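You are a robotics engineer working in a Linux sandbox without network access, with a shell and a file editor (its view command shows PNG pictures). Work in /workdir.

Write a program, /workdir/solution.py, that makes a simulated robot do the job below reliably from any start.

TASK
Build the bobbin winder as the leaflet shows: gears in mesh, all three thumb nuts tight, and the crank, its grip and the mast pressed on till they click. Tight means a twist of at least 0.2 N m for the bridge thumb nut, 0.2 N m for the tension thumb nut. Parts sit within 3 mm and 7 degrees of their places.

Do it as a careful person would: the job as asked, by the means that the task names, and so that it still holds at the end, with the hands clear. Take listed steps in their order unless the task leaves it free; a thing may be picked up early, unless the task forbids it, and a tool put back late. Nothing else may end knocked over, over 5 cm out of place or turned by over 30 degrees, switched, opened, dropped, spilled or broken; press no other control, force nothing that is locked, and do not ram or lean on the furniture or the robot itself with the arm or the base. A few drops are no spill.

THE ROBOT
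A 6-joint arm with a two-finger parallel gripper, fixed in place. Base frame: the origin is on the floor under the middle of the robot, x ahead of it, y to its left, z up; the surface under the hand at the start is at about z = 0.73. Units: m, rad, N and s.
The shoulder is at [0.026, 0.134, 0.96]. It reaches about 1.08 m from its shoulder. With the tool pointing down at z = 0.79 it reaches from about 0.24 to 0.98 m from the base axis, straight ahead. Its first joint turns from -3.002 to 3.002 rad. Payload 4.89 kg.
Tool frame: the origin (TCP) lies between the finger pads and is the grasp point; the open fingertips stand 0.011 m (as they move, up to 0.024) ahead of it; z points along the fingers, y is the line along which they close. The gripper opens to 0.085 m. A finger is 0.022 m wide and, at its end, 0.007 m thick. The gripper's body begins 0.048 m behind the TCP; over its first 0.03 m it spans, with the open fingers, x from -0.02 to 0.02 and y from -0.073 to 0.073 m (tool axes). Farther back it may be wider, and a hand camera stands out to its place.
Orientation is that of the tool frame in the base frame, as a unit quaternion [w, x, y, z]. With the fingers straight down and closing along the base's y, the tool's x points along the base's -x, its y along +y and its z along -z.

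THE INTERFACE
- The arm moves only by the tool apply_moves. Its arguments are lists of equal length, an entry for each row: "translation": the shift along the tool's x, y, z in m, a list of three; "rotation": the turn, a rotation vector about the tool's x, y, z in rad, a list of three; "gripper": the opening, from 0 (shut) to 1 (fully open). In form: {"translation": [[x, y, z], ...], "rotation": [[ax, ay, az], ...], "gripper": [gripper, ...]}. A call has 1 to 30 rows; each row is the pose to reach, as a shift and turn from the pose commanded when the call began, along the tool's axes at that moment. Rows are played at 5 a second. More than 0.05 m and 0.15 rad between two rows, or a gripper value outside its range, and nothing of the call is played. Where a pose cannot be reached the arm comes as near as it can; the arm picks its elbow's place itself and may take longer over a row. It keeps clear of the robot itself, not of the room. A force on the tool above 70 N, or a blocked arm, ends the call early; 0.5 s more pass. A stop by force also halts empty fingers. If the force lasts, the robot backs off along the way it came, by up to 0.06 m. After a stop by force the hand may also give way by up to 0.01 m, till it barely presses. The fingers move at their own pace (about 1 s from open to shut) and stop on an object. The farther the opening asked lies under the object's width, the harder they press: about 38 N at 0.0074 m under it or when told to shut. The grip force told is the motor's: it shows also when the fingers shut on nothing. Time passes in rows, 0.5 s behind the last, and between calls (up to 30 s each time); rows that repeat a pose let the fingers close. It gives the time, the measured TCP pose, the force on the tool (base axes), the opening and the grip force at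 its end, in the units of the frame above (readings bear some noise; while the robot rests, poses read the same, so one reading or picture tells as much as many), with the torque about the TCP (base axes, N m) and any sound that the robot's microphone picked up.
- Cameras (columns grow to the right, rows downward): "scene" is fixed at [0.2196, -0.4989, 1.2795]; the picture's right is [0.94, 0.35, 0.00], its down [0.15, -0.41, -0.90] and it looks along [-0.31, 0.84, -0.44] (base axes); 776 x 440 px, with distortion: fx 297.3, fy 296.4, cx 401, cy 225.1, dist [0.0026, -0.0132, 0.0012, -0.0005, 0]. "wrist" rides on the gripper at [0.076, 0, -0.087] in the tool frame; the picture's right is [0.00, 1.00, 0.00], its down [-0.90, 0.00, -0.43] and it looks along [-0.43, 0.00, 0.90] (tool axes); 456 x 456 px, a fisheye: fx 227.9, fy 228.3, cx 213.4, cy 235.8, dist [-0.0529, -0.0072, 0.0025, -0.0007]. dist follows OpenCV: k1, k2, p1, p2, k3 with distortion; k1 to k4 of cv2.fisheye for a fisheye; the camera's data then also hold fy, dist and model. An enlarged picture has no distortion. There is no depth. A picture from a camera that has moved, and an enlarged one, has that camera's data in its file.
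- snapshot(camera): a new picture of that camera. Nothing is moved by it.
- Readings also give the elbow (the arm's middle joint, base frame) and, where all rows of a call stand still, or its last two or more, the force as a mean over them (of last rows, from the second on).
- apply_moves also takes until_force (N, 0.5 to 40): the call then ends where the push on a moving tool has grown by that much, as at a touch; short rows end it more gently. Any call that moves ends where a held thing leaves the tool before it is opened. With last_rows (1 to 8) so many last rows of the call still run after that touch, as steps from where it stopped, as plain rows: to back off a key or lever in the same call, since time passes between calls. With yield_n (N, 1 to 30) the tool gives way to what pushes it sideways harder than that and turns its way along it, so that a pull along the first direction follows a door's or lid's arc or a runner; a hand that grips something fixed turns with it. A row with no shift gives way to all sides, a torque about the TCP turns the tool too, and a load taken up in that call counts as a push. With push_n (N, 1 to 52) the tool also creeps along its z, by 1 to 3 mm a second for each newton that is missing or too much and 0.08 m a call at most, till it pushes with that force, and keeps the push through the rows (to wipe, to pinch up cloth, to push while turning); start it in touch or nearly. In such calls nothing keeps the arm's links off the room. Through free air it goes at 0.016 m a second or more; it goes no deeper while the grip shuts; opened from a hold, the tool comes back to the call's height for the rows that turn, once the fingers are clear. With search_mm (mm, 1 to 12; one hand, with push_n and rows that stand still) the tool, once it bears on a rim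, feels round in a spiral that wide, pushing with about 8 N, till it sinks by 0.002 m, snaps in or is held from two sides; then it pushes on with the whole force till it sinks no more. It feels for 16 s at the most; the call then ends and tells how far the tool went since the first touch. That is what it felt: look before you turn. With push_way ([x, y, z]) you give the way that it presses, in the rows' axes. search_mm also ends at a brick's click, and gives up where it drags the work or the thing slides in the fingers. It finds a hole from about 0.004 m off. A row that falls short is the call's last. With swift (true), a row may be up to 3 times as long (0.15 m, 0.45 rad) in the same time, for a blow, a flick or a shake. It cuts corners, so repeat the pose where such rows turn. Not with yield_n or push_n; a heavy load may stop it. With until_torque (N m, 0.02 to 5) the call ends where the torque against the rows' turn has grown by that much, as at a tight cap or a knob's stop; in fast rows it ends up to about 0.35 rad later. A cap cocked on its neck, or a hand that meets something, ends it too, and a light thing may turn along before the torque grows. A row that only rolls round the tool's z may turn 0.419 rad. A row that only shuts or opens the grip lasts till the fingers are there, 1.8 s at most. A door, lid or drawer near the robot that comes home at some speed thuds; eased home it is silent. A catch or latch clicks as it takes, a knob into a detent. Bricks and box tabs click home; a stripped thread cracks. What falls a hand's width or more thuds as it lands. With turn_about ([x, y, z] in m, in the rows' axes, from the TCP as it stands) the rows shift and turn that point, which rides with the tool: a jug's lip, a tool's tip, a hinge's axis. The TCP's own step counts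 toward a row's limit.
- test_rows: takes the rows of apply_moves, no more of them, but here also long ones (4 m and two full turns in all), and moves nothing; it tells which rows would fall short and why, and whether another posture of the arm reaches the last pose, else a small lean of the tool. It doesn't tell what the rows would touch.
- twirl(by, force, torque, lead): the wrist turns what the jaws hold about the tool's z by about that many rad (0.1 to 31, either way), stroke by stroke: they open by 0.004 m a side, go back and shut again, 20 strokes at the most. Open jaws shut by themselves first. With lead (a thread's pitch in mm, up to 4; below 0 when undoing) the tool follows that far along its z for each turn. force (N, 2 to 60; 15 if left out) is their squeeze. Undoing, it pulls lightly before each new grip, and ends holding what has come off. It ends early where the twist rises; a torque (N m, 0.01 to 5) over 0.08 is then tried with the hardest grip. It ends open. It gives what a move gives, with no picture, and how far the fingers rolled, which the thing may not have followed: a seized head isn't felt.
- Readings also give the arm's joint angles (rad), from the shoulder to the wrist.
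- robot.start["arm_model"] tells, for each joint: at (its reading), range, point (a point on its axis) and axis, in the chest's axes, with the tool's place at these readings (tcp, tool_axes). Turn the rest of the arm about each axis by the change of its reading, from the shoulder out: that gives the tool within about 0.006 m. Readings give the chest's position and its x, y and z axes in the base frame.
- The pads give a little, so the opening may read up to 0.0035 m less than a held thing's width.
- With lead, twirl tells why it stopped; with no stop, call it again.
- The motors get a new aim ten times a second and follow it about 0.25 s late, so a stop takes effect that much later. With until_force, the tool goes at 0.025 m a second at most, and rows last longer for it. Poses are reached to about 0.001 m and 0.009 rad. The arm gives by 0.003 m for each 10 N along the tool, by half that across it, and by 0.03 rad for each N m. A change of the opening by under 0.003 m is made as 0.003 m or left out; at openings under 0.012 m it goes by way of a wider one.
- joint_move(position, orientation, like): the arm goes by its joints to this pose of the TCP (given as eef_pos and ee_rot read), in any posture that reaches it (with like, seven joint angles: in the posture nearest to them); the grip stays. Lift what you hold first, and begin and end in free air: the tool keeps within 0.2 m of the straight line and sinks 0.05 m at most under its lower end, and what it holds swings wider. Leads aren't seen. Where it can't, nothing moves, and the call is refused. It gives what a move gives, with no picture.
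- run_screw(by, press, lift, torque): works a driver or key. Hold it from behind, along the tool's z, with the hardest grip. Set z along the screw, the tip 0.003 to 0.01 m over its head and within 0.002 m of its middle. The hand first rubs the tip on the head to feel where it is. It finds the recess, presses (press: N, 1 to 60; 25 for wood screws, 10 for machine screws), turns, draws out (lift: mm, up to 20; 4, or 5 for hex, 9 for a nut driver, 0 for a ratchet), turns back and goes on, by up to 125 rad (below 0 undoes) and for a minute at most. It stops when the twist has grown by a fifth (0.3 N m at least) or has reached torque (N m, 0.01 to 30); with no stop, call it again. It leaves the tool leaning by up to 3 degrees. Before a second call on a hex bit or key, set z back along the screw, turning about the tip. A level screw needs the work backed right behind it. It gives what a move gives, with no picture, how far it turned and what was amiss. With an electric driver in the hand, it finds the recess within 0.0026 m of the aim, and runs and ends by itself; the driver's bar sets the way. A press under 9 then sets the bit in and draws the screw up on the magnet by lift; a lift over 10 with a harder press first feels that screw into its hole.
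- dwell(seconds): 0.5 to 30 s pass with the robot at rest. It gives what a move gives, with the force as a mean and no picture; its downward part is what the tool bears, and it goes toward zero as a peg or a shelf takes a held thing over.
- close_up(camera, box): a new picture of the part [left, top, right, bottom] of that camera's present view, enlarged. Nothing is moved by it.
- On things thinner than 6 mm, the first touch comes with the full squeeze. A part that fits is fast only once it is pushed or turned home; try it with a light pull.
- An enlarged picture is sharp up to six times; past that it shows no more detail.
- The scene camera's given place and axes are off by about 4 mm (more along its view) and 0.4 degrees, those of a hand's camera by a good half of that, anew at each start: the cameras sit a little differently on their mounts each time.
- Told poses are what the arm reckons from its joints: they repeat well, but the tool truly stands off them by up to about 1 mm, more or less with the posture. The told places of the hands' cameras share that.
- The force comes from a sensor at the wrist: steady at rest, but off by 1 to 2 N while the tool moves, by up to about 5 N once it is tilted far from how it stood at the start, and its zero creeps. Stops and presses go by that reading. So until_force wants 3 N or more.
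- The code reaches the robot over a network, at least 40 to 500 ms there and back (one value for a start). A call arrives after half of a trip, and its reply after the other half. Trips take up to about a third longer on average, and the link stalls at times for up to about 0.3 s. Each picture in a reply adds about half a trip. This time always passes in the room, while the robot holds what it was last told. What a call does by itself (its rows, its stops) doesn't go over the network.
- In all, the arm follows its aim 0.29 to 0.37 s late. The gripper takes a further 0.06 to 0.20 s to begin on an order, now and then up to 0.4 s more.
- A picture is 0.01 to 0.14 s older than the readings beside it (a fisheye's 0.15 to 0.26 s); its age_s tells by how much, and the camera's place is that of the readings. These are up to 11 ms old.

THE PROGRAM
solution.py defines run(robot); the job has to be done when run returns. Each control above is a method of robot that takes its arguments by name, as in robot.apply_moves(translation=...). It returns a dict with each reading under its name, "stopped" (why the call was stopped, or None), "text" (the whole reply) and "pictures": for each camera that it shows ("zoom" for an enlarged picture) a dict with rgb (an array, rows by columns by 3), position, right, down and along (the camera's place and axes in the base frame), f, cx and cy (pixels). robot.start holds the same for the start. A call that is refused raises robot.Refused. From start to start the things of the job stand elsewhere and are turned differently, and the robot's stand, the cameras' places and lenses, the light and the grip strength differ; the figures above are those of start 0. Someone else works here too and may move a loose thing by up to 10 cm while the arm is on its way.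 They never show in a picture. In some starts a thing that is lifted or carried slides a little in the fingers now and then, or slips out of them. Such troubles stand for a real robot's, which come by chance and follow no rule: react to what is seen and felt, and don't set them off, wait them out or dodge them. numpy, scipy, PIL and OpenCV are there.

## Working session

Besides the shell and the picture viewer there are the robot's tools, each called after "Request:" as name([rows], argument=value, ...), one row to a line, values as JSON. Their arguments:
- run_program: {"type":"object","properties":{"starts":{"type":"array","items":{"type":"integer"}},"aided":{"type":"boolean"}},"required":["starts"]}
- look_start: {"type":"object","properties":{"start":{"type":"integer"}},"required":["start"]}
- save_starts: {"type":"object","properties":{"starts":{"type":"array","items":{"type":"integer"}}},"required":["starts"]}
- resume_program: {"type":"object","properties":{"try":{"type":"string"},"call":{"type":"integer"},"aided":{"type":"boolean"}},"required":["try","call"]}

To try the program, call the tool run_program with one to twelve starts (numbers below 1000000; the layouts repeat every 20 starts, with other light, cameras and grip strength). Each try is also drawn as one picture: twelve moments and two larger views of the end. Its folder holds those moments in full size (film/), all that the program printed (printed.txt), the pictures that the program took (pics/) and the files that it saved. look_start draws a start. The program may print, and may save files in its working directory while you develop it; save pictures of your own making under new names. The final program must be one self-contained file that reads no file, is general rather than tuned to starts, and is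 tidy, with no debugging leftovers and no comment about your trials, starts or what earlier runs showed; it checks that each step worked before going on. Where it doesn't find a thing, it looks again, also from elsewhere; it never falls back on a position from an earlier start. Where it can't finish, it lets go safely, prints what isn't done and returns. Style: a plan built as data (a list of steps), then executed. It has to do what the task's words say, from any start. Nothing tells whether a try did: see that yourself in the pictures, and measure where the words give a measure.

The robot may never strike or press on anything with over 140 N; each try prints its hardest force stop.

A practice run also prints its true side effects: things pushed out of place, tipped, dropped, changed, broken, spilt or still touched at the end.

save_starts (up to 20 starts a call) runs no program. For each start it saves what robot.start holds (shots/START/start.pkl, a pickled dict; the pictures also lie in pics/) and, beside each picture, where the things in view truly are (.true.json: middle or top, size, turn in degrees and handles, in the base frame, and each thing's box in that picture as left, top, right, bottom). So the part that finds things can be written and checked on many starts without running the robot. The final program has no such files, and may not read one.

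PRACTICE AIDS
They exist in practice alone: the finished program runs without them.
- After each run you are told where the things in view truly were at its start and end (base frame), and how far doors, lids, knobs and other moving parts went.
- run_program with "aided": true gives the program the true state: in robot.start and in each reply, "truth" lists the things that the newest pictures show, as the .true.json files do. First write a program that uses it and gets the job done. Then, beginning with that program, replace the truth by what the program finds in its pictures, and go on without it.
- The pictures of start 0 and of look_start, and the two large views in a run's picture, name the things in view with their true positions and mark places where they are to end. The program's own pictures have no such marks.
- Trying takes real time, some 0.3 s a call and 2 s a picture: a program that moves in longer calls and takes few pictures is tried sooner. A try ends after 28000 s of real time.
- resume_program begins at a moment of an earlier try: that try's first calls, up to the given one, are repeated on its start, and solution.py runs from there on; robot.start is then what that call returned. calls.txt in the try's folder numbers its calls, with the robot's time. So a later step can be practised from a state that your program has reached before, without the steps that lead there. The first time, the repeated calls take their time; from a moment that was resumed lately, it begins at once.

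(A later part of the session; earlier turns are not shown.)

```bash
cd /workdir && sed -n 298,460p dev/build.py
```

```text
    def best_placement(self, step, grasp, roll):
        best = np.inf, 0
        for angle, tool in sorted(self.placements(step, grasp.hold), key=lambda p: abs(wrist_roll(p[1]) - roll)):
            cost = 0.08 * abs(wrist_roll(tool) - roll)
            if cost < best[0] - 0.1 and reachable(tool):
                best = min(best, (cost + crowding(self.clearances(approach(tool, 0.02), grasp.gap)), angle))
        return best

    def choose_grasp(self, part, step):
        best = Grasp(None, 0, np.inf)
        for grasp in sorted(grasps(part, wrist_roll(self.arm.pose)), key=lambda grasp: grasp.cost):
            if grasp.cost >= best.cost - 0.3:
                break
            tool = part.pose @ grasp.hold.inverse()
            if reachable(tool) and reachable(tool.shifted(0.1 * EZ - APPROACH * tool.axis)):
                grasp.cost += crowding(self.clearances(approach(tool), grasp.gap, part))
                grasp.cost += 2 * np.exp(-cdist(fingertips(tool, grasp.gap), self.mishaps) / 0.012).sum()
                if part.kind.period > np.pi and grasp.cost < best.cost:
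                    grasp.cost += min(3.0, self.best_placement(step, grasp, wrist_roll(tool))[0])
                best = min(best, grasp, key=lambda grasp: grasp.cost)
        return best if best.hold else None

    def locate(self, part):
        """Looks at a loose part from above; gives that view, or None if the part is not there."""
        kind, arm = part.kind, self.arm
        self.stand_over(part.middle, 0.12 + 1.6 * part.radius, bearing(-arm.pose.R[:, 0]))
        top = arm.scan(part.middle, 0.025 + part.radius, 1)
        screens = self.screens(part)
        pose = slide_search(kind.shape, part.pose, top, (EX, EY), 0.005, screens)[1]
        pose = refine(kind.shape, pose, [top], LEANING if pose.tilt > LEVEL else STANDING, screens)
        seen = [Part(kind, pose, likeness(kind, pose, [top], screens))]
        for toppled in (False, True):
            if max(other.score for other in seen) < SURE:
                seen += sightings(kind, top, self.bench, toppled, 2, screens)
        best = max(seen, key=lambda other: other.score)
        if best.score < LIKELY:
            return None
        part.pose = self.bench.settled(part, oriented(kind, best.pose, [top], screens), top.pose.p)
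        return top

    def measure(self, part, top):
        """Adds a look from aside to the one from above; tells whether it bears the part out, unless it is hidden."""
        kind, screens = part.kind, self.screens(part)
        side = self.arm.look(part.middle, 0.012 + part.radius)
        views = [top, side]
        free = slide_search(kind.shape, part.pose, side, [unit(top.pose.p - part.middle)], 0.012, screens)[1]
        free = refine(kind.shape, free, views, LEANING, screens)
        fits = [(free, 0.0)]
        level = self.bench.floor(part.middle) or BENCH_Z
        for z in {level, level + REST * MM * (kind.rests is not None)} if min(free.tilt, part.pose.tilt) < 0.25 else ():
            fits += [(refine(kind.shape, upright((*start.p[:2], z), start.yaw), views, STANDING, screens), 0.08)
                     for start in (part.pose, free)]

        def best():
            poses = [(self.bench.settled(part, pose, top.pose.p), odds) for pose, odds in fits]
            return max(((likeness(kind, pose, views, screens) + odds, pose) for pose, odds in poses), key=lambda fit: fit[0])
        score, pose = best()
        if kind.period < np.pi and (pose.tilt > LEVEL or likeness(kind, pose, [side], screens) < FAIR):
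            fits += [(refine(kind.shape, start, views, LEANING, screens, reaches=(3, 1.5, 0.8, 0.5)), -0.02)
                     for start in alternatives(part, top, side, screens)]
            score, pose = best()
        part.score, part.pose = score, pose
        return likeness(kind, pose, [side], screens) > LIKELY or (score > SURE and hidden([part.middle], side.pose.p, screens)[0])

    def way_out(self, part):
        """The slide that gives the fingers most room beside a part, without driving it into anything."""
        hull = part.pose.at(part.kind.shape.hull)
        flanks = np.c_[hull, 0 * hull[:, 0]][hull[:, 2] > hull[:, 2].min() + 3 * MM]
        gap = (part.kind.hold[3] + 10) * MM
        tools = [Pose(part.middle + tip_reach(gap) * EZ, hand_axes(part.pose.yaw + yaw))
                 for yaw in ([0] if part.kind.period > np.pi else np.arange(6) * np.pi / 6)]
        least = np.minimum(self.bench.clearances(flanks, part), 4 * MM) - MM
        best = np.inf, None
        for angle in np.arange(16) * np.pi / 8:
            for length in np.arange(0.008, 0.06, 0.008):
                way = length * heading(angle)
                if (self.bench.clearances(flanks + (*way, 0), part) < least).any() or not self.bench.floor(part.middle + 2 * way):
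                    break
                cost = min(np.exp(-self.clearances([tool.shifted(way)], gap, part) / (4 * MM)).sum() for tool in tools)
                best = min(best, (cost + 10 * length, way), key=lambda option: option[0])
        return best[1]

    def drag(self, part):
        """Slides a part that the fingers cannot get at into the open, with their shut tips on top of it."""
        arm, way = self.arm, self.way_out(part)
        heights = part.pose.at(part.kind.shape.hull)[:, 2]
        posture = Posture(np.r_[part.middle[:2], heights.max() + tip_reach(0) + 0.008], -EZ)
        tools = [posture.tool(roll) for roll in np.arange(-2.5, 2.6, 0.5)] if way is not None else []
        costs = [crowding(self.clearances([tool.shifted(s * way - 0.008 * EZ) for s in (0, 0.5, 1)], 0, part))
                 if reachable(tool) and reachable(tool.shifted(way)) else np.inf for tool in tools]
        if min(costs, default=np.inf) < np.inf:
            tool = tools[np.argmin(costs)]
            self.travel(tool, 0)
            arm.grip(0)
            if arm.feel(tool, -(np.ptp(heights) + 0.006) * EZ, 0.002, 4):
                arm.push([arm.pose.shifted(way * share) for share in np.clip(np.linspace(-0.3, 1, 24), 0, 1)], 12)
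                part.pose = part.pose.shifted((arm.pose.p - tool.p) * (1, 1, 0))
            arm.move(arm.pose.shifted(0.03 * EZ))

    def close_in(self, part, step):
        """Settles on a grasp, with the hand over it; None if the part is not borne out or cannot be got at."""
        top = self.locate(part)
        for _ in range(3 if top else 0):
            grasp, before = self.choose_grasp(part, step), part.pose
            if grasp:
                tool = part.pose @ grasp.hold.inverse()
                self.travel(tool.shifted(-tool.axis * standoff(part.kind)), grasp.gap)
            else:
                self.stand_beside(part)
            if not self.measure(part, top):
                break
            if apart(before, part.pose) < 0.005:
                if grasp:
                    return grasp
                self.drag(part)
                break
        part.doubts += 1 if top else 2
        return None

    def pick(self, part, grasp):
        arm, kind = self.arm, part.kind
        tool = part.pose @ grasp.hold.inverse()
        way = tool.axis * standoff(kind)
        if arm.feel(tool.shifted(-way), way, 0.004, 6) or not arm.clasp(kind.hold[3] * MM):
            self.mishaps = np.vstack([self.mishaps, fingertips(tool, grasp.gap)])
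            arm.grip(grasp.gap)
            raise Trouble(f'the fingers did not get hold of the {kind.name}')
        self.bench.loose.remove(part)
        if kind.rests and abs(part.pose.p[2] - TRAY_Z - REST * MM) < MM:
            self.bench.rests.append((kind.rests, part.pose))
        self.held = Part(kind, arm.pose.inverse() @ part.pose)
        self.sight_held(lifted=False)
        arm.move(arm.pose.shifted(0.004 * EZ), arm.pose.shifted(0.016 * EZ), rest=0)

    def sight_held(self, lifted=True):
        """Measures how the part sits in the fingers; once lifted, it may have slid down or turned there."""
        arm, kind = self.arm, self.held.kind
        part = Part(kind, arm.pose @ self.held.pose)
        view = arm.look(part.middle, part.radius + 0.008)
        screens = [(finger_screen(arm.gap), arm.pose)]
        x, y, _ = arm.pose.R.T
        turns = np.arange(-2, 3) * min(kind.outline_period / 5, 0.04) if kind.period else [0]

        def fit(ways, span, tips, slack):
            pinch = Pose(part.pose.at(np.array([kind.hold[0], 0, kind.hold[1]]) * MM))
            starts = [pinch @ Pose(R=turn(y * tip)) @ pinch.inverse() @ part.pose @ upright((0, 0, 0), a)
                      for tip in tips for a in turns]
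            pose = max((slide_search(kind.shape, start, view, ways, span, screens) for start in starts),
                       key=lambda found: found[0])[1]
            pose = refine(kind.shape, pose, [view], slack, screens, reaches=(0.8, 0.5, 0.4), axes=arm.pose.R)
            return support(kind.shape, pose, [view], screens), pose
        score, pose = fit((x, y), 0.0007 if lifted else 0.002, [0], GRIPPED)
        if lifted and score < 0.8 * self.held.score:
            score, pose = max((score + 0.05, pose), fit((EZ, y), 0.008, np.arange(-3, 4) * 0.05, SLID),
                              key=lambda found: found[0])
        self.held = Part(kind, arm.pose.inverse() @ pose, score)

    def free_place(self, rest, gap):
        """A pose nearby, with room round it, in which the held part can be put down; rest: how, on a floor at 0."""
        arm, bench, held = self.arm, self.bench, self.held
        hull = rest.at(held.kind.shape.hull[::3]) * (1, 1, 0)
        plan = np.vstack([hull + 0.011 * ring * heading(a) for ring in (1, 2) for a in np.arange(6) * np.pi / 3])
```

```bash
cd /workdir && cat dev/find.py dev/parts.py
```

```text
# ----------------------------------------------------------------------------- finding parts

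@dataclass(eq=False)
class Part:
    kind: Kind
    pose: Pose
    score: float = 0.0
    doubts: int = 0

    @property
    def middle(self):
        return self.pose.at([self.kind.blot[0] * MM, 0, self.kind.size[2] * MM / 2])

    @property
    def radius(self):
        half_length, half_width, height = self.kind.size
        return MM * np.hypot(np.hypot(half_length, half_width * (half_length != half_width)), height / 2)

    @property
    def body(self):
        return self.kind.shape, self.pose

    def is_at(self, other):
        return self.kind is other.kind and np.linalg.norm(self.middle - other.middle) < 0.008

    def covers(self, other, eye):
        """Whether an eye sees the other part's patch of colour in line with this part."""
        spot = other.pose.at([other.kind.blot[0] * MM, 0, other.kind.blot[1] * MM])
        line = spot + np.outer(np.arange(-0.13, 0.13, 0.002), unit(eye - spot))
        return self.kind.shape.distance(self.pose.local(line)).min() < 2 * MM


def patches(mask, least=50):
    """The outlines of a mask's patches, the largest first."""
    outlines = cv2.findContours(mask.astype(np.uint8), cv2.RETR_EXTERNAL, cv2.CHAIN_APPROX_NONE)[0]
    return sorted((o for o in outlines if cv2.contourArea(o) >= least), key=cv2.contourArea, reverse=True)


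def opened(mask, size):
    return cv2.morphologyEx(mask.astype(np.uint8), cv2.MORPH_OPEN, np.ones((size, size), np.uint8))


def box_round(top, outline, z):
    """The smallest level rectangle round an outline: its frame, x along it, and its half sizes."""
    a, b, c, _ = top.place(cv2.boxPoints(cv2.minAreaRect(outline)), z)
    long, short = sorted((b - a, c - b), key=np.linalg.norm, reverse=True)
    return upright((a + c) / 2, bearing(long)), np.linalg.norm([long, short], axis=1) / 2


def blots(top, masks, half_length, half_width, z, count):
    """Where any of the masks has patches of this size (m): pixel, yaw and how clearly, the clearest first."""
    scale = top.lens['f'] / (top.pose.p[2] - z)
    shrink = max(1.0, scale * half_width / 6)
    small = cv2.resize(np.dstack(masks).astype(np.float32), None, fx=1 / shrink, fy=1 / shrink, interpolation=cv2.INTER_AREA)
    band = max(4 * MM, 0.4 * half_width)
    reach = int((np.hypot(half_length, half_width) + band) * scale / shrink) + 1
    x, y = np.meshgrid(*[np.arange(-reach, reach + 1) * shrink / scale] * 2)
    angles = [0.0] if half_length == half_width else np.arange(0, np.pi, 4 * MM / half_length)
    responses = []
    for a in angles:
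        outside = np.hypot(x, y) - half_width if len(angles) == 1 else np.maximum(
            np.abs(x * np.cos(a) + y * np.sin(a)) - half_length, np.abs(y * np.cos(a) - x * np.sin(a)) - half_width)
        inner, outer = outside <= 0, (outside > 0) & (outside <= band)
        responses.append(np.atleast_3d(cv2.filter2D(small, -1, inner / inner.sum() - outer / outer.sum())).max(2))
    best, which, found = np.max(responses, 0), np.argmax(responses, 0), []
    while len(found) < count and best.max() > 0.12:
        row, column = np.unravel_index(best.argmax(), best.shape)
        found.append(((np.array([column, row]) + 0.5) * shrink - 0.5, top.pose.yaw - angles[which[row, column]],
                      float(best[row, column])))
        cv2.circle(best, (int(column), int(row)), int((half_width + band) * scale / shrink), 0.0, -1)
    return found


def side_tilts(kind):
    """The tilts at which a turned part lies on its side."""
    r0, z0, r1, z1 = kind.shape.solids[:, 2:].T
    corners = np.c_[np.r_[r0, r1, -r0, -r1], np.r_[z0, z1, z0, z1]]
    hull = cv2.convexHull(corners.astype(np.float32))[:, 0].astype(float)
    sides = np.roll(hull, -1, 0) - hull
    return [np.arccos(unit(side)[0]) for side in sides
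            if unit(side)[1] > 0.3 and side[1] > max(5, 0.25 * kind.size[2]) * MM]


def attitudes(kind, yaw, toppled):
    """The axes with which a part may stand, or else lean, lie or stand on its head."""
    if kind.period > np.pi:
        return [turn(EZ * (yaw + a)) for a in (0, np.pi)] * (not toppled)
    if not toppled:
        return [turn(EZ * a) for a in np.arange(4 if kind.period else 1) * kind.outline_period / 4]
    tips = [(0.45, 8), (0.85, 12), (np.pi, int(kind.headstand))]
    tips += [(tilt, int(np.clip(kind.size[2], 24, 72))) for tilt in side_tilts(kind)]
    return [turn(heading(2 * np.pi * i / count) * tilt) for tilt, count in tips for i in range(count)]


def colouring(kind, pose, views, screens=()):
    """How well the pictures show a part's colour at this pose: 0.25 to 1."""
    points, hits = np.vstack([line[0] for line in kind.skin]), []
    for view in views:
        world = pose.at(points[~kind.shape.hides(points, pose.local(view.pose.p))])
        world = world[~hidden(world, view.pose.p, screens) & (view.margin(view.pixels(world)) > 0)]
        hits += list(kind.colour.mask(view.colours(world))) if len(world) else []
    return min(1.0, 0.25 + (np.mean(hits) if hits else 0.5))


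def likeness(kind, pose, views, screens=()):
    """How well the pictures bear out a part at this pose, by its edges and its colour: 0 to 1."""
    shown = max(np.mean(view.margin(view.pixels(pose.at(kind.shape.hull))) > 0) for view in views)
    return support(kind.shape, pose, views, screens) * colouring(kind, pose, views, screens) * min(1.0, 1.3 * shown)


def oriented(kind, pose, views, screens=()):
    """Of the poses that share this one's outline, the one that the part's mark bears out."""
    if kind.mark is None:
        return pose
    middle = Pose((kind.blot[0] * MM, 0, 0))
    poses = [pose @ middle @ upright((0, 0, 0), i * kind.repeat) @ middle.inverse()
             for i in range(round(kind.period / kind.repeat))]
    return max(poses, key=lambda pose: support(kind.mark, pose, views, screens, within=0.5 * MM))


def sightings(kind, top, bench, toppled=False, count=5, screens=()):
    """Where a top view of the bench may show a part of this kind."""
    x, z, half_length, half_width = np.array(kind.blot) * MM
    z = min(z, half_width) if toppled else z
    found = []
    shown = top.standing_out(max(0.055, 5 * half_width, min(0.11, 3.5 * half_length)))
    masks = [mask & shown for mask in kind.colour.masks(top.image)]
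    for pixel, yaw, clarity in blots(top, masks, half_length, half_width, TRAY_Z + z, 4 * count):
        level = bench.floor(top.place(pixel, TRAY_Z + z))
        if level is None or hidden([top.place(pixel, level + z / 2)], top.pose.p, screens)[0]:
            continue
        level += REST * MM * (kind.rests is not None and level == TRAY_Z and not toppled)
        tries = []
        for axes in attitudes(kind, yaw, toppled):
            offset = axes @ (x, 0, kind.blot[1] * MM)
            pose = Pose(top.place(pixel, level - (kind.shape.hull @ axes[2]).min() + offset[2]) - offset, axes)
            tries.append(slide_search(kind.shape, pose, top, (EX, EY), 5 * MM + 0.3 * half_width))
        fits = []
        for _, pose in sorted(tries, key=lambda t: -t[0])[:3 if toppled else 2]:
            lean = 0.1 if toppled else 0.02 if kind is CRANK else 0.003
            pose = refine(kind.shape, pose, [top], np.array([0.003, 0.003, lean / 100, lean, lean, 0.1]), screens,
                          reaches=(3, 1.5, 0.8, 0.5))
            odds = min(1.0, 0.45 + clarity) * (0.85 if toppled else 1) * (1 if bench.has_room(kind.shape, pose) else 0.6)
            fits.append(Part(kind, pose, odds * likeness(kind, pose, [top], screens)))
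        found += sorted((part for part in fits if bench.floor(part.middle)), key=lambda part: -part.score)[:1]
        if len(found) == count:
            break
    return sorted(found, key=lambda part: -part.score)


def alternatives(part, top, side, screens):
    """Of all attitudes that a part may have where it is, those that best meet two views; roughly placed."""
    kind, centre, ray = part.kind, part.pose.local(part.middle), unit(top.pose.p - part.middle)

    def ranked(starts, span):
        tries = []
        for start, spin in product(starts, np.arange(3 if kind.period else 1) * kind.outline_period / 3):
            above, pose = slide_search(kind.shape, start @ upright(-centre, spin), top, (EX, EY), span, screens)
            aside, pose = slide_search(kind.shape, pose, side, [ray], 0.012, screens)
            tries.append(((above + aside) * colouring(kind, pose, [top, side], screens), pose))
        return [pose for _, pose in sorted(tries, key=lambda t: -t[0])]
    rough = ranked([Pose(part.middle, axes) for axes in [np.eye(3)] + attitudes(kind, 0, True)], 3 * MM + 0.3 * part.radius)
    tips = [np.eye(3)] + [turn(heading(a) * 0.2) for a in np.arange(6) * np.pi / 3]
    return [ranked([pose @ Pose(centre, tip) for tip in tips], 3 * MM)[0] for pose in rough[:5]]


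# ----------------------------------------------------------------------------- the kit

BENCH_Z, TRAY_Z, RIM_Z, PLATE_Z = 0.730, 0.737, 0.741, 0.746

BLUE = Colour((195, 240), (0.18, 1), (0.2, 1))
RED = Colour((-40, 14), (0.1, 1), (0.1, 1))
PAPER = Colour(saturation=(0, 0.13), brightness=(0.55, 1))
TRAY_RGB = (94, 120, 163)
PALE = Colour(saturation=(0, 0.22), brightness=(0.18, 1))
STEEL = Colour(saturation=(0, 0.28))
IVORY = Colour(saturation=(0, 0.27), brightness=(0.55, 1))
BLACK = Either(Colour(saturation=(0, 0.2), brightness=(0, 0.52)), Colour((190, 280), (0, 0.42), (0, 0.52)))
GREEN = Colour((105, 146), (0.22, 1))
BRASS = Colour((28, 80), (0.42, 1))
GLARE = Colour(saturation=(0, 0.45), brightness=(0.66, 1))
YELLOW = Colour((40, 64), (0.36, 1), (0.45, 1))
ORANGE = Colour((5, 32), (0.62, 1), (0.4, 1))
BROWN = Colour((4, 34), (0.12, 0.8), (0.1, 0.6))


@dataclass(frozen=True, eq=False)
class Kind:
    """What a part looks like and how it is held; its frame stands in the middle of its foot (mm)."""
    name: str
    shape: Shape
    colour: Colour
    skin: list          # lines on its surface that show the colour
    blot: tuple         # the patch of colour seen from above: x and z of its middle, half length, half width
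    size: tuple         # half length, half width and height
    hold: tuple         # x and z of the grasp, how far the fingertips pass it, and the width there
    period: float = 0   # the turn after which it looks the same; 0 if it is round
    rests: Shape = None     # what it lies on in its tray
    mark: Shape = None  # a detail that tells apart the turns which its outline leaves open
    repeat: float = 0   # the step between those turns
    crown: float = 0    # the height of the face on which it is pressed home
    headstand: bool = False     # whether it may come to stand on its head, and looks different then

    @property
    def outline_period(self):
        return self.repeat or self.period


def thumb_nut(name, colour):
    shape = Shape([circle(13, 4.3), circle(12.7, 14), circle(3.15, 14), circle(2.9, 0), circle(7.8, 0)],
                  turned((7.8, 0), (7.8, 2.7)) + turned((13, 4.3), (13, 13.5)),
                  turned((7.8, 2.7), (13, 4.3)) + turned((12.7, 13), (12.7, 14)))
    return Kind(name, shape, colour, [circle(8, 14), circle(13, 9), circle(5.5, 0)], (0, 14, 13, 13), (13, 13, 14),
                (0, 10, 4, 26), headstand=True)


REST = 8
PEG = Shape(drums=turned((7, -REST), (7, 0)))
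SQUARE = Shape(rectangle(-5.25, 5.25, 5.25, 49, 0.7), drums=turned((9.2, 28), (9.2, 40)),
               blocks=[((-5.25, -5.25, 38), (5.25, 5.25, 49))], rounding=0.4)
LARGE_GEAR = Kind(
    'large gear',
    Shape(teeth(36, 10) + [circle(10.3, 10), circle(9.2, 40)], turned((10.3, 10), (10.3, 27), (9.2, 28.5), (9.2, 40)),
          turned((38, 0), (38, 10)) + turned((6.5, 40), (6.5, 50))),
    IVORY, [circle(25, 10)], (0, 10, 36, 36), (38, 38, 50), (0, 20, 7, 20.6), np.pi / 2,
    mark=SQUARE, repeat=np.pi / 18)
MIDDLE_GEAR = Kind(
    'middle gear',
    Shape(teeth(18, 10) + [circle(6.6, 22), circle(3.2, 22), circle(3.2, 0)], turned((7.5, 10), (7.5, 20.7)),
          turned((20, 0), (20, 10)) + turned((7.5, 20.7), (6.6, 22))),
    GREEN, [circle(12, 10), circle(5, 22), circle(12, 0), circle(7.5, 16)], (0, 10, 17, 17), (20, 20, 22), (0, 16.5, 4, 15), np.pi / 9,
    headstand=True)
SPINDLE_GEAR = Kind(
    'spindle gear',
    Shape(teeth(12, 10) + [circle(5.7, 21.5), circle(1.9, 37)],
          turned((7, 10), (7, 17)) + turned((2.7, 21.5), (2.7, 36)),
          turned((14, 0), (14, 10)) + turned((7, 17), (5.7, 19), (5.7, 21.5))),
    BRASS, [circle(8.3, 10), circle(7, 14), circle(7, 0)], (0, 10, 11, 11), (14, 14, 37), (0, 14.5, 3, 14), np.pi / 6)
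SPACER = Kind(
    'spacer', Shape([circle(7.4, 14), circle(4.1, 14), circle(8, 0.5)], drums=turned((8, 0), (8, 13.5), (7.6, 14))),
    PALE, [circle(5.5, 14)], (0, 14, 8, 8), (8, 8, 14), (0, 9, 5, 16))
BRIDGE_HOLES = ((-87, 3.5), (-53, 8), (-23, 8), (31, 11.1), (87, 3.5))
BRIDGE = Kind(
    'bridge',
    Shape(rectangle(-99, 99, 17, 6, 4) + [circle(r, 6, (x, 0)) for x, r in BRIDGE_HOLES],
          blocks=[((-99, -17, 0), (99, 17, 6))]),
    PALE, rectangle(-95, 95, 14, 6, 6), (0, 6, 99, 17), (99, 17, 6), (0, 3, 4, 34), 2 * np.pi,
    rests=Shape(blocks=[((x - 6, -13, -REST), (x + 6, 13, 0)) for x in (-67, 67)]),
    mark=Shape([circle(r, 6, (x, 0)) for x, r in BRIDGE_HOLES[1:4]]), repeat=np.pi)
BLACK_NUT = thumb_nut('black thumb nut', BLACK)
BRASS_NUT = thumb_nut('brass thumb nut', Either(BRASS, GLARE))
THROW = 37.3
CRANK_PIN = [circle(2.3, 27.2, (THROW, 0), 40)], turned((3.45, 14), (3.45, 26), centre=(THROW, 0))
CRANK = Kind(
    'crank', Shape(*CRANK_PIN, blocks=[((-11.5, -11.9, 0), (47.4, 11.9, 14))], rounding=1.2),
    BLACK, rectangle(-8, 28, 7, 14, 3), (17.95, 14, 29.5, 12), (29.5, 12, 27), (4, 9, 5, 24), 2 * np.pi,
    mark=Shape(*CRANK_PIN), repeat=np.pi, crown=14)
GRIP = Kind(
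    'crank grip',
    Shape([circle(9, 0), circle(7, 27.7, count=24), circle(3.7, 0)],
          turned((9, 0), (11, 16), (10.3, 23.7), (7, 27.7))),
    BROWN, [circle(9.7, 6), circle(11, 16), circle(8.6, 25.7), circle(4, 27.7)],
    (0, 16, 11, 11), (11, 11, 28), (0, 17, 6, 22), crown=28)
FELT = Kind(
    'felt', Shape([circle(13, 0.6), circle(12.9, 3.8), circle(3.5, 4, count=12)], drums=turned((13, 0), (13, 4))),
    GREEN, [circle(8, 4)], (0, 4, 13, 13), (13, 13, 4), (0, 2.5, 3, 26), rests=PEG)
DISC = Kind(
    'tension disc',
    Shape([circle(14, 3.6), circle(3.5, 2, count=12)], drums=turned((14, 0), (14, 2))),
    STEEL, [circle(9, 3)], (0, 4, 14, 14), (14, 14, 4), (0, 2.5, 3, 28), rests=PEG)
SPRING = Kind(
    'spring', Shape([circle(6.8, 14.3), circle(5.7, 15), circle(3.5, 15), circle(6.8, 1), circle(3.5, 0)],
                    turned((6.7, 0), (6.7, 14.3))),
    STEEL, [circle(4.6, 15), circle(6.3, 14.8)], (0, 12, 7, 7), (7, 7, 15), (0, 9, 5, 13.6))
HOLDER = Kind(
    'cone holder',
    Shape([circle(27, 0), circle(27, 4), circle(16, 4), circle(12, 32), circle(4.4, 32)],
          turned((27, 0), (27, 4), (16, 4), (12, 32))),
    YELLOW, [circle(22, 4), circle(8, 32)], (0, 4, 27, 27), (27, 27, 32), (0, 22, 6, 28))
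CONE = Kind(
    'thread cone',
    Shape([circle(23.9, 5), circle(17.2, 71.5), circle(11.3, 78), circle(6.4, 78)],
          turned((23, 0), (23.9, 5), (17.2, 71.5), (11.4, 71.5), (11.4, 78))),
    ORANGE, [circle(14.5, 71.5), circle(19.4, 50), circle(21.9, 25)], (0, 45, 21, 21), (24, 24, 78), (0, 58, 8, 39))
BOBBIN = Kind(
    'bobbin', Shape([circle(10.3, 11.5), circle(3.1, 11.5), circle(10.3, 0.5), circle(3.1, 0)],
                    drums=turned((10.3, 0), (10.3, 1), (4, 1), (4, 10.5), (10.3, 10.5), (10.3, 11.5))),
    PALE, [circle(7, 11.5)], (0, 11.5, 10, 10), (10.3, 10.3, 11.5), (0, 6, 4.5, 20.5))
MAST = Kind(
    'thread mast',
    Shape([circle(8.3, 0), circle(6, 122), circle(6, 111)],
          turned((8.3, 0), (8.3, 26)) + turned((2, 28), (2, 111)),
          turned((8.3, 26), (2, 28)) + turned((6, 111), (6, 113), (3.5, 116.5), (6, 120), (6, 122))),
    PALE, [circle(3, 122)], (0, 120, 6, 6), (8.3, 8.3, 122), (0, 116.5, 8, 12), crown=122)

POSTS = {  # x, y, height, radius and the radius of the flat tip
    'right stud': (126, 0, 37, 3, 2), 'large': (70, 0, 26, 3, 1.8), 'middle': (16, 0, 20, 3, 1.8),
    'spindle': (-14, 0, 17, 3, 1.8), 'left stud': (-48, 0, 37, 3, 2), 'mast': (-54, 50, 16, 3.4, 2.3),
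    'cone': (-114, 32, 28, 4.1, 2.9), 'tension': (-102, -40, 54, 3, 2)}
POST_BODIES = ([(x, y, radius, 0, radius, height - 0.5) for x, y, height, radius, _ in POSTS.values()]
               + turned((10, 0), (10, 10), centre=POSTS['tension'][:2]))
POST_MARKS = ([circle(tip, height, (x, y), 36) for x, y, height, _, tip in POSTS.values()]
              + [circle(7.7, 0.5, POSTS[name][:2]) for name in ('large', 'middle', 'spindle')])
POST_SET = Shape(POST_MARKS, drums=[(*body[:5], body[5] - 0.8) for body in POST_BODIES])
PLATE = Shape(blocks=[((-152, -68.5, -16), (148.5, 68.5, -0.5))])
BASE = Shape(POST_MARKS, drums=POST_BODIES, blocks=[((-152.2, -68.5, -16), (148.4, 68.5, 0))], rounding=3)
```

```bash
cd /workdir && cat dev/bench.py dev/arm.py
```

```text
# ----------------------------------------------------------------------------- the bench

class Trouble(Exception):
    """A step did not work."""


SURE, FAIR, LIKELY = 0.45, 0.3, 0.15    # likeness that needs no second guess, that ends a search, that is worth a look
LEAFLET_LEAN = 0.55
BASKET_HEIGHT, BASKET_WALL = 75, 35
BENCH_TOP = Shape(blocks=[((-5, -1000, -60), (700, 1000, 0))])
FAR = 0.03


def white_balance(top):
    """Gains that give the trays their usual blue."""
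    trays = opened(BLUE.mask(top.image), 7) > 0
    return np.array(TRAY_RGB) / np.median(top.image[trays], 0) if trays.any() else np.ones(3)


class Tray:
    def __init__(self, top, outline):
        self.pose, self.half = box_round(top, outline, TRAY_Z)
        (x, y), rim, low, high = self.half / MM, 6, (BENCH_Z - TRAY_Z) / MM, (RIM_Z - TRAY_Z) / MM
        blocks = []
        for side in (-1, 1):
            (x0, x1), (y0, y1) = sorted((side * x, side * (x + rim))), sorted((side * y, side * (y + rim)))
            blocks += [((x0, -y - rim, low), (x1, y + rim, high)), ((-x, y0, low), (x, y1, high))]
        self.bodies = [(Shape(blocks=some), self.pose) for some in (blocks, [((-x, -y, low), (x, y, 0))])]

    def holds(self, point):
        return (np.abs(self.pose.local(point)[:2]) < self.half).all()


class Bench:
    """What stands where. Its frame lies between the trays, with x towards the leaflet."""

    def __init__(self, top):
        trays = [Tray(top, outline) for outline in patches(opened(BLUE.mask(top.image), 3))[:2]]
        if len(trays) < 2 or min(tray.half.min() for tray in trays) < 0.08:
            raise Trouble('the two trays are not in sight')
        self.trays = sorted(trays, key=lambda tray: bearing(tray.pose.p))
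        right, left = (tray.pose.p for tray in self.trays)
        self.frame = upright((right + left) / 2 * (1, 1, 0) + BENCH_Z * EZ, bearing(left - right) - np.pi / 2)
        self.spread = np.linalg.norm(left - right) / 2
        self.front = self.find_front(top)
        self.base = self.find_plate(top)
        self.furniture = self.find_leaflet(top) + self.find_basket(top)
        self.loose, self.refuted, self.rests, self.mounted = [], [], [], {}

    def zone(self, top, low, high):
        rows, columns = np.indices(top.image.shape[:2])
        places = self.frame.local(top.place(np.dstack([columns, rows]), BENCH_Z))[..., :2]
        return ((places > low) & (places < high)).all(-1)

    def find_front(self, top):
        """A frame on the bench's front edge, with x across the bench."""
        edge = Shape([segment((0, -600, 0), (0, 600, 0), 8)])
        guesses = [self.frame @ upright((-0.21, 0, 0), yaw) for yaw in np.arange(-0.08, 0.08, 0.005)]
        return max((slide_search(edge, guess, top, [guess.R[:, 0]], 0.04) for guess in guesses), key=lambda t: t[0])[1]

    def find_plate(self, top):
        """The base's rough pose; which end is which is left open."""
        mask = RED.mask(top.image) & self.zone(top, (-0.3, -self.spread), (0.3, self.spread))
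        blot = blots(top, [mask], 0.15, 0.068, PLATE_Z, 1)
        if not blot:
            raise Trouble('the winder base is not in sight')
        return upright(top.place(blot[0][0], PLATE_Z), blot[0][1])

    def find_leaflet(self, top):
        mask = PAPER.mask(top.image) & self.zone(top, (0.1, -self.spread - 0.1), (0.5, self.spread))
        for outline in patches(opened(mask, 3), 1000)[:1]:
            corners = self.frame.local(top.place(cv2.convexHull(outline)[:, 0], BENCH_Z))
            sides = [(a, b) for a, b in zip(corners, np.roll(corners, 1, 0))]
            front = min((s for s in sides if abs(s[0][1] - s[1][1]) > 0.08), key=lambda s: s[0][0] + s[1][0])
            yaw = wrap(bearing(front[1] - front[0]) + np.pi / 2, np.pi)
            along = upright(front[0], yaw).local(corners)
            ends = along[along[:, 0] < 0.02, 1]
            foot = self.frame @ upright(front[0], yaw) @ Pose((0, (ends.min() + ends.max()) / 2, 0))
            width = max(200, np.ptp(ends) / 2 / MM)
            return [(Shape(blocks=[((-3, -width, -20), (100, width, 325))]),
                     foot @ Pose(R=turn(EY * LEAFLET_LEAN)))]
        return []

    def find_basket(self, top):
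        beside = self.spread + 0.1
        mask = RED.mask(top.image) & ~self.zone(top, (-9, -beside), (9, beside)) & self.zone(top, (-0.2, -9), (9, 9))
        for outline in patches(opened(mask, 5), 1000)[:1]:
            middle = self.frame.local(top.place(outline[:, 0], BENCH_Z + 0.03)) / MM
            low, high = np.percentile(middle, (3, 97), axis=0)[:, :2]
            return [(Shape(blocks=[((*(low - BASKET_WALL), 0), (*(high + BASKET_WALL), BASKET_HEIGHT))]), self.frame)]
        return []

    def floor(self, point):
        """The height of what a loose part would lie on at this point; None where none can lie."""
        x, y, _ = self.front.local(point)
        if not (0.006 < x < 0.6 and abs(y) < self.spread + 0.3):
            return None
        if hidden([point], point + EZ, self.furniture)[0]:
            return None
        if (np.abs(self.base.local(point)[:2]) < (0.15, 0.068)).all():
            decks = [part.pose.p[2] + part.kind.blot[1] * MM for part in self.mounted.values()
                     if part.kind in (LARGE_GEAR, BRIDGE)
                     and hidden([(*point[:2], PLATE_Z)], point + EZ, [(part.kind.shape, self.base @ part.pose)])[0]]
            return PLATE_Z + max(decks, default=0)
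        return TRAY_Z if any(tray.holds(point) for tray in self.trays) else BENCH_Z

    def settled(self, part, pose, eye):
        """A fitted pose of a part without a spin that cannot show, and not sunk into the floor."""
        flipped = part.pose.axis @ pose.axis < 0
        pose = Pose(pose.p, pose.R if part.kind.period or flipped else swing(part.pose.axis, pose.axis) @ part.pose.R)
        lowest = min(pose.at(part.kind.shape.hull), key=lambda point: point[2])
        ray = eye - pose.p
        return pose.shifted(ray / ray[2] * max(0, (self.floor(lowest) or BENCH_Z) - lowest[2] - MM))

    def stock(self, kind, least=0.0):
        return [part for part in self.loose if part.kind is kind and part.score >= least]

    def assembly(self, without=None):
        return [(PLATE, self.base), (POST_SET, self.base)] + [
            (part.kind.shape, self.base @ part.pose) for part in self.mounted.values() if part is not without]

    def landmarks(self):
        """The edges by which the base is followed: those of its posts, and of what cannot turn out of place on it."""
        parts = [part for part in self.mounted.values() if part.kind is BRIDGE or not (part.kind.period or part.kind is GRIP)]
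        edges = [(part.pose.at(part.kind.shape.points), part.kind.shape.tangents @ part.pose.R.T) for part in parts]
        return Shape(POST_MARKS + edges, drums=POST_SET.solids / MM)

    def has_room(self, shape, pose):
        """Whether a thing at this pose would keep out of the base and what is on it."""
        return all(min(other.distance(place.local(pose.at(shape.hull))).min(),
                       shape.distance(pose.local(place.at(other.hull))).min()) > -2.5 * MM
                   for other, place in self.assembly())

    def bodies(self, without=None):
        return ([(BENCH_TOP, self.front)] + self.furniture + self.trays[0].bodies + self.trays[1].bodies + self.rests
                + self.assembly(without) + [part.body for part in self.loose if part is not without])

    def clearances(self, cloud, without=None):
        """How far a cloud of balls (x, y, z, radius) keeps from each thing; FAR at the most."""
        gaps = []
        for shape, pose in self.bodies(without):
            local, (low, high) = pose.local(cloud[:, :3]), shape.bounds
            near = (np.maximum(low - local, local - high).max(1) < cloud[:, 3] + FAR)
            gaps.append((shape.distance(local[near]) - cloud[near, 3]).min(initial=FAR))
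        return np.array(gaps)

    def take_stock(self, tops, kit):
        """Finds the likeliest loose parts for a list of kinds; a doubtful sighting gives way to a better one."""
        known, added, wanted = [part for part in self.loose if part.score > FAIR], [], list(kit)
        seen = [(part, part.middle + EZ) for part in self.loose if part not in known]
        for part in known:
            wanted.remove(part.kind)
        screens = self.assembly() + self.furniture + [part.body for part in known]
        kinds = list(dict.fromkeys(wanted))
        for toppled in (False, True):
            seen += [(part, top.pose.p) for kind in kinds for top in tops
                     for part in sightings(kind, top, self, toppled, screens=screens)]
            left, added = list(wanted), []
            for part, eye in sorted(seen, key=lambda s: -s[0].score * s[0].radius ** 0.3):
                if (part.kind in left and part.score > LIKELY
                        and not any(part.covers(other, eye) or other.covers(part, eye) for other in known + added)
                        and (part.score > SURE or not any(part.is_at(other) for other in self.refuted))):
                    left.remove(part.kind)
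                    added.append(part)
            kinds = list(dict.fromkeys(left + [part.kind for part in added if part.score < SURE]))
            screens = screens + [part.body for part in added if part.kind not in kinds]
        self.loose = known + added

    def review(self, top):
        """Forgets the loose parts that a top view shows to be gone."""
        for part in list(self.loose):
            screens = self.assembly() + self.furniture + [other.body for other in self.loose if other is not part]
            hull = part.pose.at(part.kind.shape.hull)
            if top.margin(top.pixels(hull)).min() > 3 and hidden(hull, top.pose.p, screens).mean() < 0.2:
                pose = slide_search(part.kind.shape, part.pose, top, (EX, EY), 0.003)[1]
                if likeness(part.kind, pose, [top], screens) < LIKELY:
                    self.loose.remove(part)


# ----------------------------------------------------------------------------- the arm

STRAIGHT_DOWN = np.diag([-1.0, 1.0, -1.0])
CAMERA_MOUNT = Pose([0.076, 0, -0.0875], turn(EY * np.radians(-25.5)) @ np.array([[0, -1, 0], [1, 0, 0], [0, 0, 1.0]]))
SHOULDER = np.array([0.06, 0.0, 0.96])
SIDE_OFFSET, HAND_LENGTH, WRIST_LINK = 0.134, 0.242, 0.1
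MAX_STRETCH, MAX_ROLL = 0.795, 2.9
FULL_GAP, PAD_GIVE = 0.085, 0.0045
ARM_GIVE = 0.38 * MM    # for each newton along the tool
STRIDE, LADEN_STRIDE, ROW_TURN, ROWS = 0.045, 0.03, 0.135, 30


def hand_axes(yaw, pitch=0.0):
    """Tool axes: fingers down and the camera behind them as seen along yaw; pitch points them back."""
    return turn(EZ * yaw) @ STRAIGHT_DOWN @ turn(EY * pitch)


def tip_reach(gap):
    """How far the fingertips stand ahead of the TCP."""
    link = 57.15 * MM
    return 0.024 - 0.92 * (link - np.sqrt(link ** 2 - (gap / 2 - 4.9 * MM) ** 2))


def balls(low, high, radius):
    """Balls (x, y, z, radius) that fill a box; sizes in mm, result in m."""
    lines = [np.linspace(a + radius, b - radius, int(np.ceil((b - a - 2 * radius) / (1.6 * radius))) + 1)
             for a, b in zip(low, high)]
    return np.stack(np.meshgrid(*lines, [radius]), -1).reshape(-1, 4) * MM


FINGER = np.vstack([balls((-11.5, 0, -8), (11.5, 9, 0.3), 2), balls((-12, 0, -21), (12, 14, -6), 4),
                    balls((-13, 0, -44), (13, 22, -17), 7), balls((-21, -4, -78), (21, 44, -40), 12)])
HAND = np.vstack([balls((-24, -76, -84), (24, 76, -46), 16), balls((-50, -66, -130), (50, 66, -76), 18),
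                  balls((24, -28, -130), (104, 28, -62), 24), balls((-50, -50, -240), (50, 50, -105), 50)])


def hand_balls(gap):
    finger = FINGER + (0, gap / 2, tip_reach(gap), 0)
    return np.vstack([finger, finger * (1, -1, 1, 1), HAND])


def finger_screen(gap):
    """The fingers as things that hide what lies behind them."""
    inner, tip = gap / 2 / MM - 0.7, tip_reach(gap) / MM + 1
    return Shape(blocks=[((-12, min(s * inner, s * (inner + thick)), -60), (12, max(s * inner, s * (inner + thick)), end))
                         for s in (-1, 1) for thick, end in ((10, tip), (15, tip - 7), (24, tip - 20))])


class Posture:
    """How the wrist stands when the tool is at p and points along axis."""

    def __init__(self, p, axis):
        self.p, self.axis = p, axis
        self.wrist = p - HAND_LENGTH * axis
        off = self.wrist - SHOULDER
        self.radius = np.hypot(*off[:2])
        across = heading(bearing(off) + np.arccos(min(1.0, SIDE_OFFSET / self.radius)))
        self.link = unit(np.cross(axis, across))
        self.knuckle = self.wrist - WRIST_LINK * self.link
        self.forearm = self.knuckle - SIDE_OFFSET * across

    def roll(self, tool):
        return float(np.arctan2(tool.R[:, 1] @ -self.link, tool.R[:, 0] @ -self.link))

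    def tool(self, roll):
        x = -np.cos(roll) * self.link - np.sin(roll) * np.cross(self.link, self.axis)
        return Pose(self.p, np.column_stack([x, np.cross(self.axis, x), self.axis]))

    @property
    def balls(self):
        return np.c_[[self.wrist, self.knuckle, self.forearm], [0.075] * 3]


def wrist_roll(tool):
    return Posture(tool.p, tool.axis).roll(tool)


def reachable(tool):
    posture = Posture(tool.p, tool.axis)
    return (np.linalg.norm(posture.forearm - SHOULDER) < MAX_STRETCH and posture.radius > 0.23
            and abs(posture.roll(tool)) < MAX_ROLL)


def between(start, goal, shares):
    """Poses on the straight way from start to goal; the wrist rolls the way that its joint allows."""
    roll, lean = wrist_roll(start), turn_vector(swing(start.axis, goal.axis))
    return [Posture(start.p + s * (goal.p - start.p), turn(s * lean) @ start.axis).tool(
        roll + s * (wrist_roll(goal) - roll)) for s in shares]


def eased(way, stride):
    """Rows along a way (poses) that speed up and slow down; stride is the longest row."""
    lengths = np.cumsum([0] + [max(np.linalg.norm(b.p - a.p) / stride, np.linalg.norm(turn_vector(a.R.T @ b.R)) / ROW_TURN)
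                               for a, b in zip(way, way[1:])])
    pace = np.zeros(0)
    while pace.sum() < lengths[-1] - 0.003:
        ranks = np.arange(len(pace) + 1)
        pace = np.minimum(0.35 * (np.minimum(ranks, ranks[::-1]) + 1), 1.0)
    marks = np.interp(np.cumsum(pace) / max(pace.sum(), 1e-9) * lengths[-1], lengths, np.arange(len(way)))
    legs = np.minimum(marks.astype(int), len(way) - 2)
    return [between(way[i], way[i + 1], [mark - i])[0] for i, mark in zip(legs, marks)]


def swivelled(tool, pivot, angles):
    """The tool's poses as it is turned by these angles about the upright through a point."""
    return [upright(pivot, angle) @ tool.shifted(-pivot) for angle in angles]


def straight(start, goal):
    return between(start, goal, np.linspace(0, 1, 9))


class Arm:
    """Moves in the base frame, and pictures from the hand camera."""

    def __init__(self, robot):
        self.robot = robot
        self.sounds = []
        self.holds = 0.0        # the width of what the fingers hold
        self.take(robot.start)
        self.lens = {k: v for k, v in robot.start['pictures']['wrist'].items() if k != 'rgb'}
        self.frame_size = np.array(robot.start['pictures']['wrist']['rgb'].shape[1::-1])
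        self.mount_error = Pose()
        self.balance = np.ones(3)
        self.gap_order = FULL_GAP

    def take(self, reply):
        w, x, y, z = reply['ee_rot']
        self.pose = Pose(reply['eef_pos'], Rotation.from_quat([x, y, z, w]).as_matrix())
        self.gap = reply['finger_gap']
        self.reply = reply
        self.sounds += [reply['heard']] if reply.get('heard') else []
        if self.holds and self.gap < self.holds - PAD_GIVE:
            self.holds = 0.0
            raise Trouble('the part slipped out of the fingers')

    @property
    def camera(self):
        return self.pose @ CAMERA_MOUNT @ self.mount_error

    def play(self, poses, gap=None, **options):
        """Plays rows given as poses in the base frame; tells why they were stopped, if they were."""
        self.gap_order = self.gap_order if gap is None else float(np.clip(gap, 0, FULL_GAP))
        origin = self.pose
        for i in range(0, len(poses), ROWS):
            steps = [origin.inverse() @ pose for pose in poses[i:i + ROWS]]
            self.take(self.robot.apply_moves(
                translation=[s.p.tolist() for s in steps], rotation=[turn_vector(s.R).tolist() for s in steps],
                gripper=[self.gap_order / FULL_GAP] * len(steps), **options))
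            if self.reply['stopped']:
                return self.reply['stopped']
            origin = poses[i + len(steps) - 1]
        return None

    def follow(self, *ways, gap=None, rest=2):
        """Goes along these ways through free air."""
        rows = [row for way in ways for row in eased(way, LADEN_STRIDE if self.holds else STRIDE)]
        stopped = self.play(rows + [ways[-1][-1]] * (rest if rows else 1), gap)
        if stopped:
            raise Trouble(f'the arm was stopped on its way ({stopped})')

    def move(self, *goals, **options):
        self.follow(*map(straight, [self.pose, *goals], goals), **options)

    def feel(self, start, way, pace, force, **options):
        """Goes straight from a pose nearby, at this pace (m a row); tells whether it touched something."""
        count = int(np.ceil(np.linalg.norm(way) / pace))
        rows = [start.shifted(way * i / count) for i in range(count + 1)]
        return self.play(rows, until_force=force, **options) is not None

    def push(self, rows, force, **options):
        """Plays rows while it presses along the tool, then lets the pressure go."""
        self.play(rows, push_n=force, **options)
        self.play([self.pose.shifted(ARM_GIVE * (self.pose.axis @ self.reply['ft_force']) * self.pose.axis)] * 2)

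    def grip(self, gap):
        self.holds = 0.0
        self.play([self.pose] * 2, gap)

    def clasp(self, width):
        """Closes on a thing of this width; tells whether it is there."""
        self.grip(width - 0.012)
        if -PAD_GIVE < self.gap - width < 0.002:
            self.holds = width
        return bool(self.holds)

    def picture(self, box):
        """An enlarged picture; its camera's place tells the tool's pose more finely than the readings do."""
        picture = self.robot.close_up(camera='wrist', box=[float(v) for v in box])['pictures']['zoom']
        self.pose = told_pose(picture) @ CAMERA_MOUNT.inverse()
        return View(picture, told_pose(picture) @ self.mount_error, self.balance)

    def look(self, centre, radius):
        """An enlarged picture of the ball round a point."""
        middle = self.camera.local(centre)
        across = unit(np.cross(middle, EY))
        ring = [middle + radius * (np.cos(a) * across + np.sin(a) * unit(np.cross(middle, across)))
                for a in np.arange(8) * np.pi / 4]
        pixels = to_pixels(self.lens, np.array(ring))
        return self.picture((*np.clip(pixels.min(0), 0, self.frame_size - 20),
                             *np.clip(pixels.max(0), 20, self.frame_size)))

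    def scan(self, centre, half, count):
        """A top view of the level square round a point, from count by count enlarged pictures."""
        yaw = bearing(-self.pose.R[:, 0])
        tile = np.array([(x, y, 0) for x in (-1.06, 0, 1.06) for y in (-1.06, 0, 1.06)]) * half / count
        ticks = ((np.arange(count) * 2 + 1) / count - 1) * half
        views = []
        for x in ticks:
            for y in ticks:
                pixels = to_pixels(self.lens, self.camera.local(upright(centre, yaw).at(tile + (x, y, 0))))
                views.append(self.picture((*np.clip(pixels.min(0), 0, self.frame_size - 20),
                                           *np.clip(pixels.max(0), 20, self.frame_size))))
        return TopView(views, centre, half, half / count / (228 if count == 1 else 150), yaw)
```

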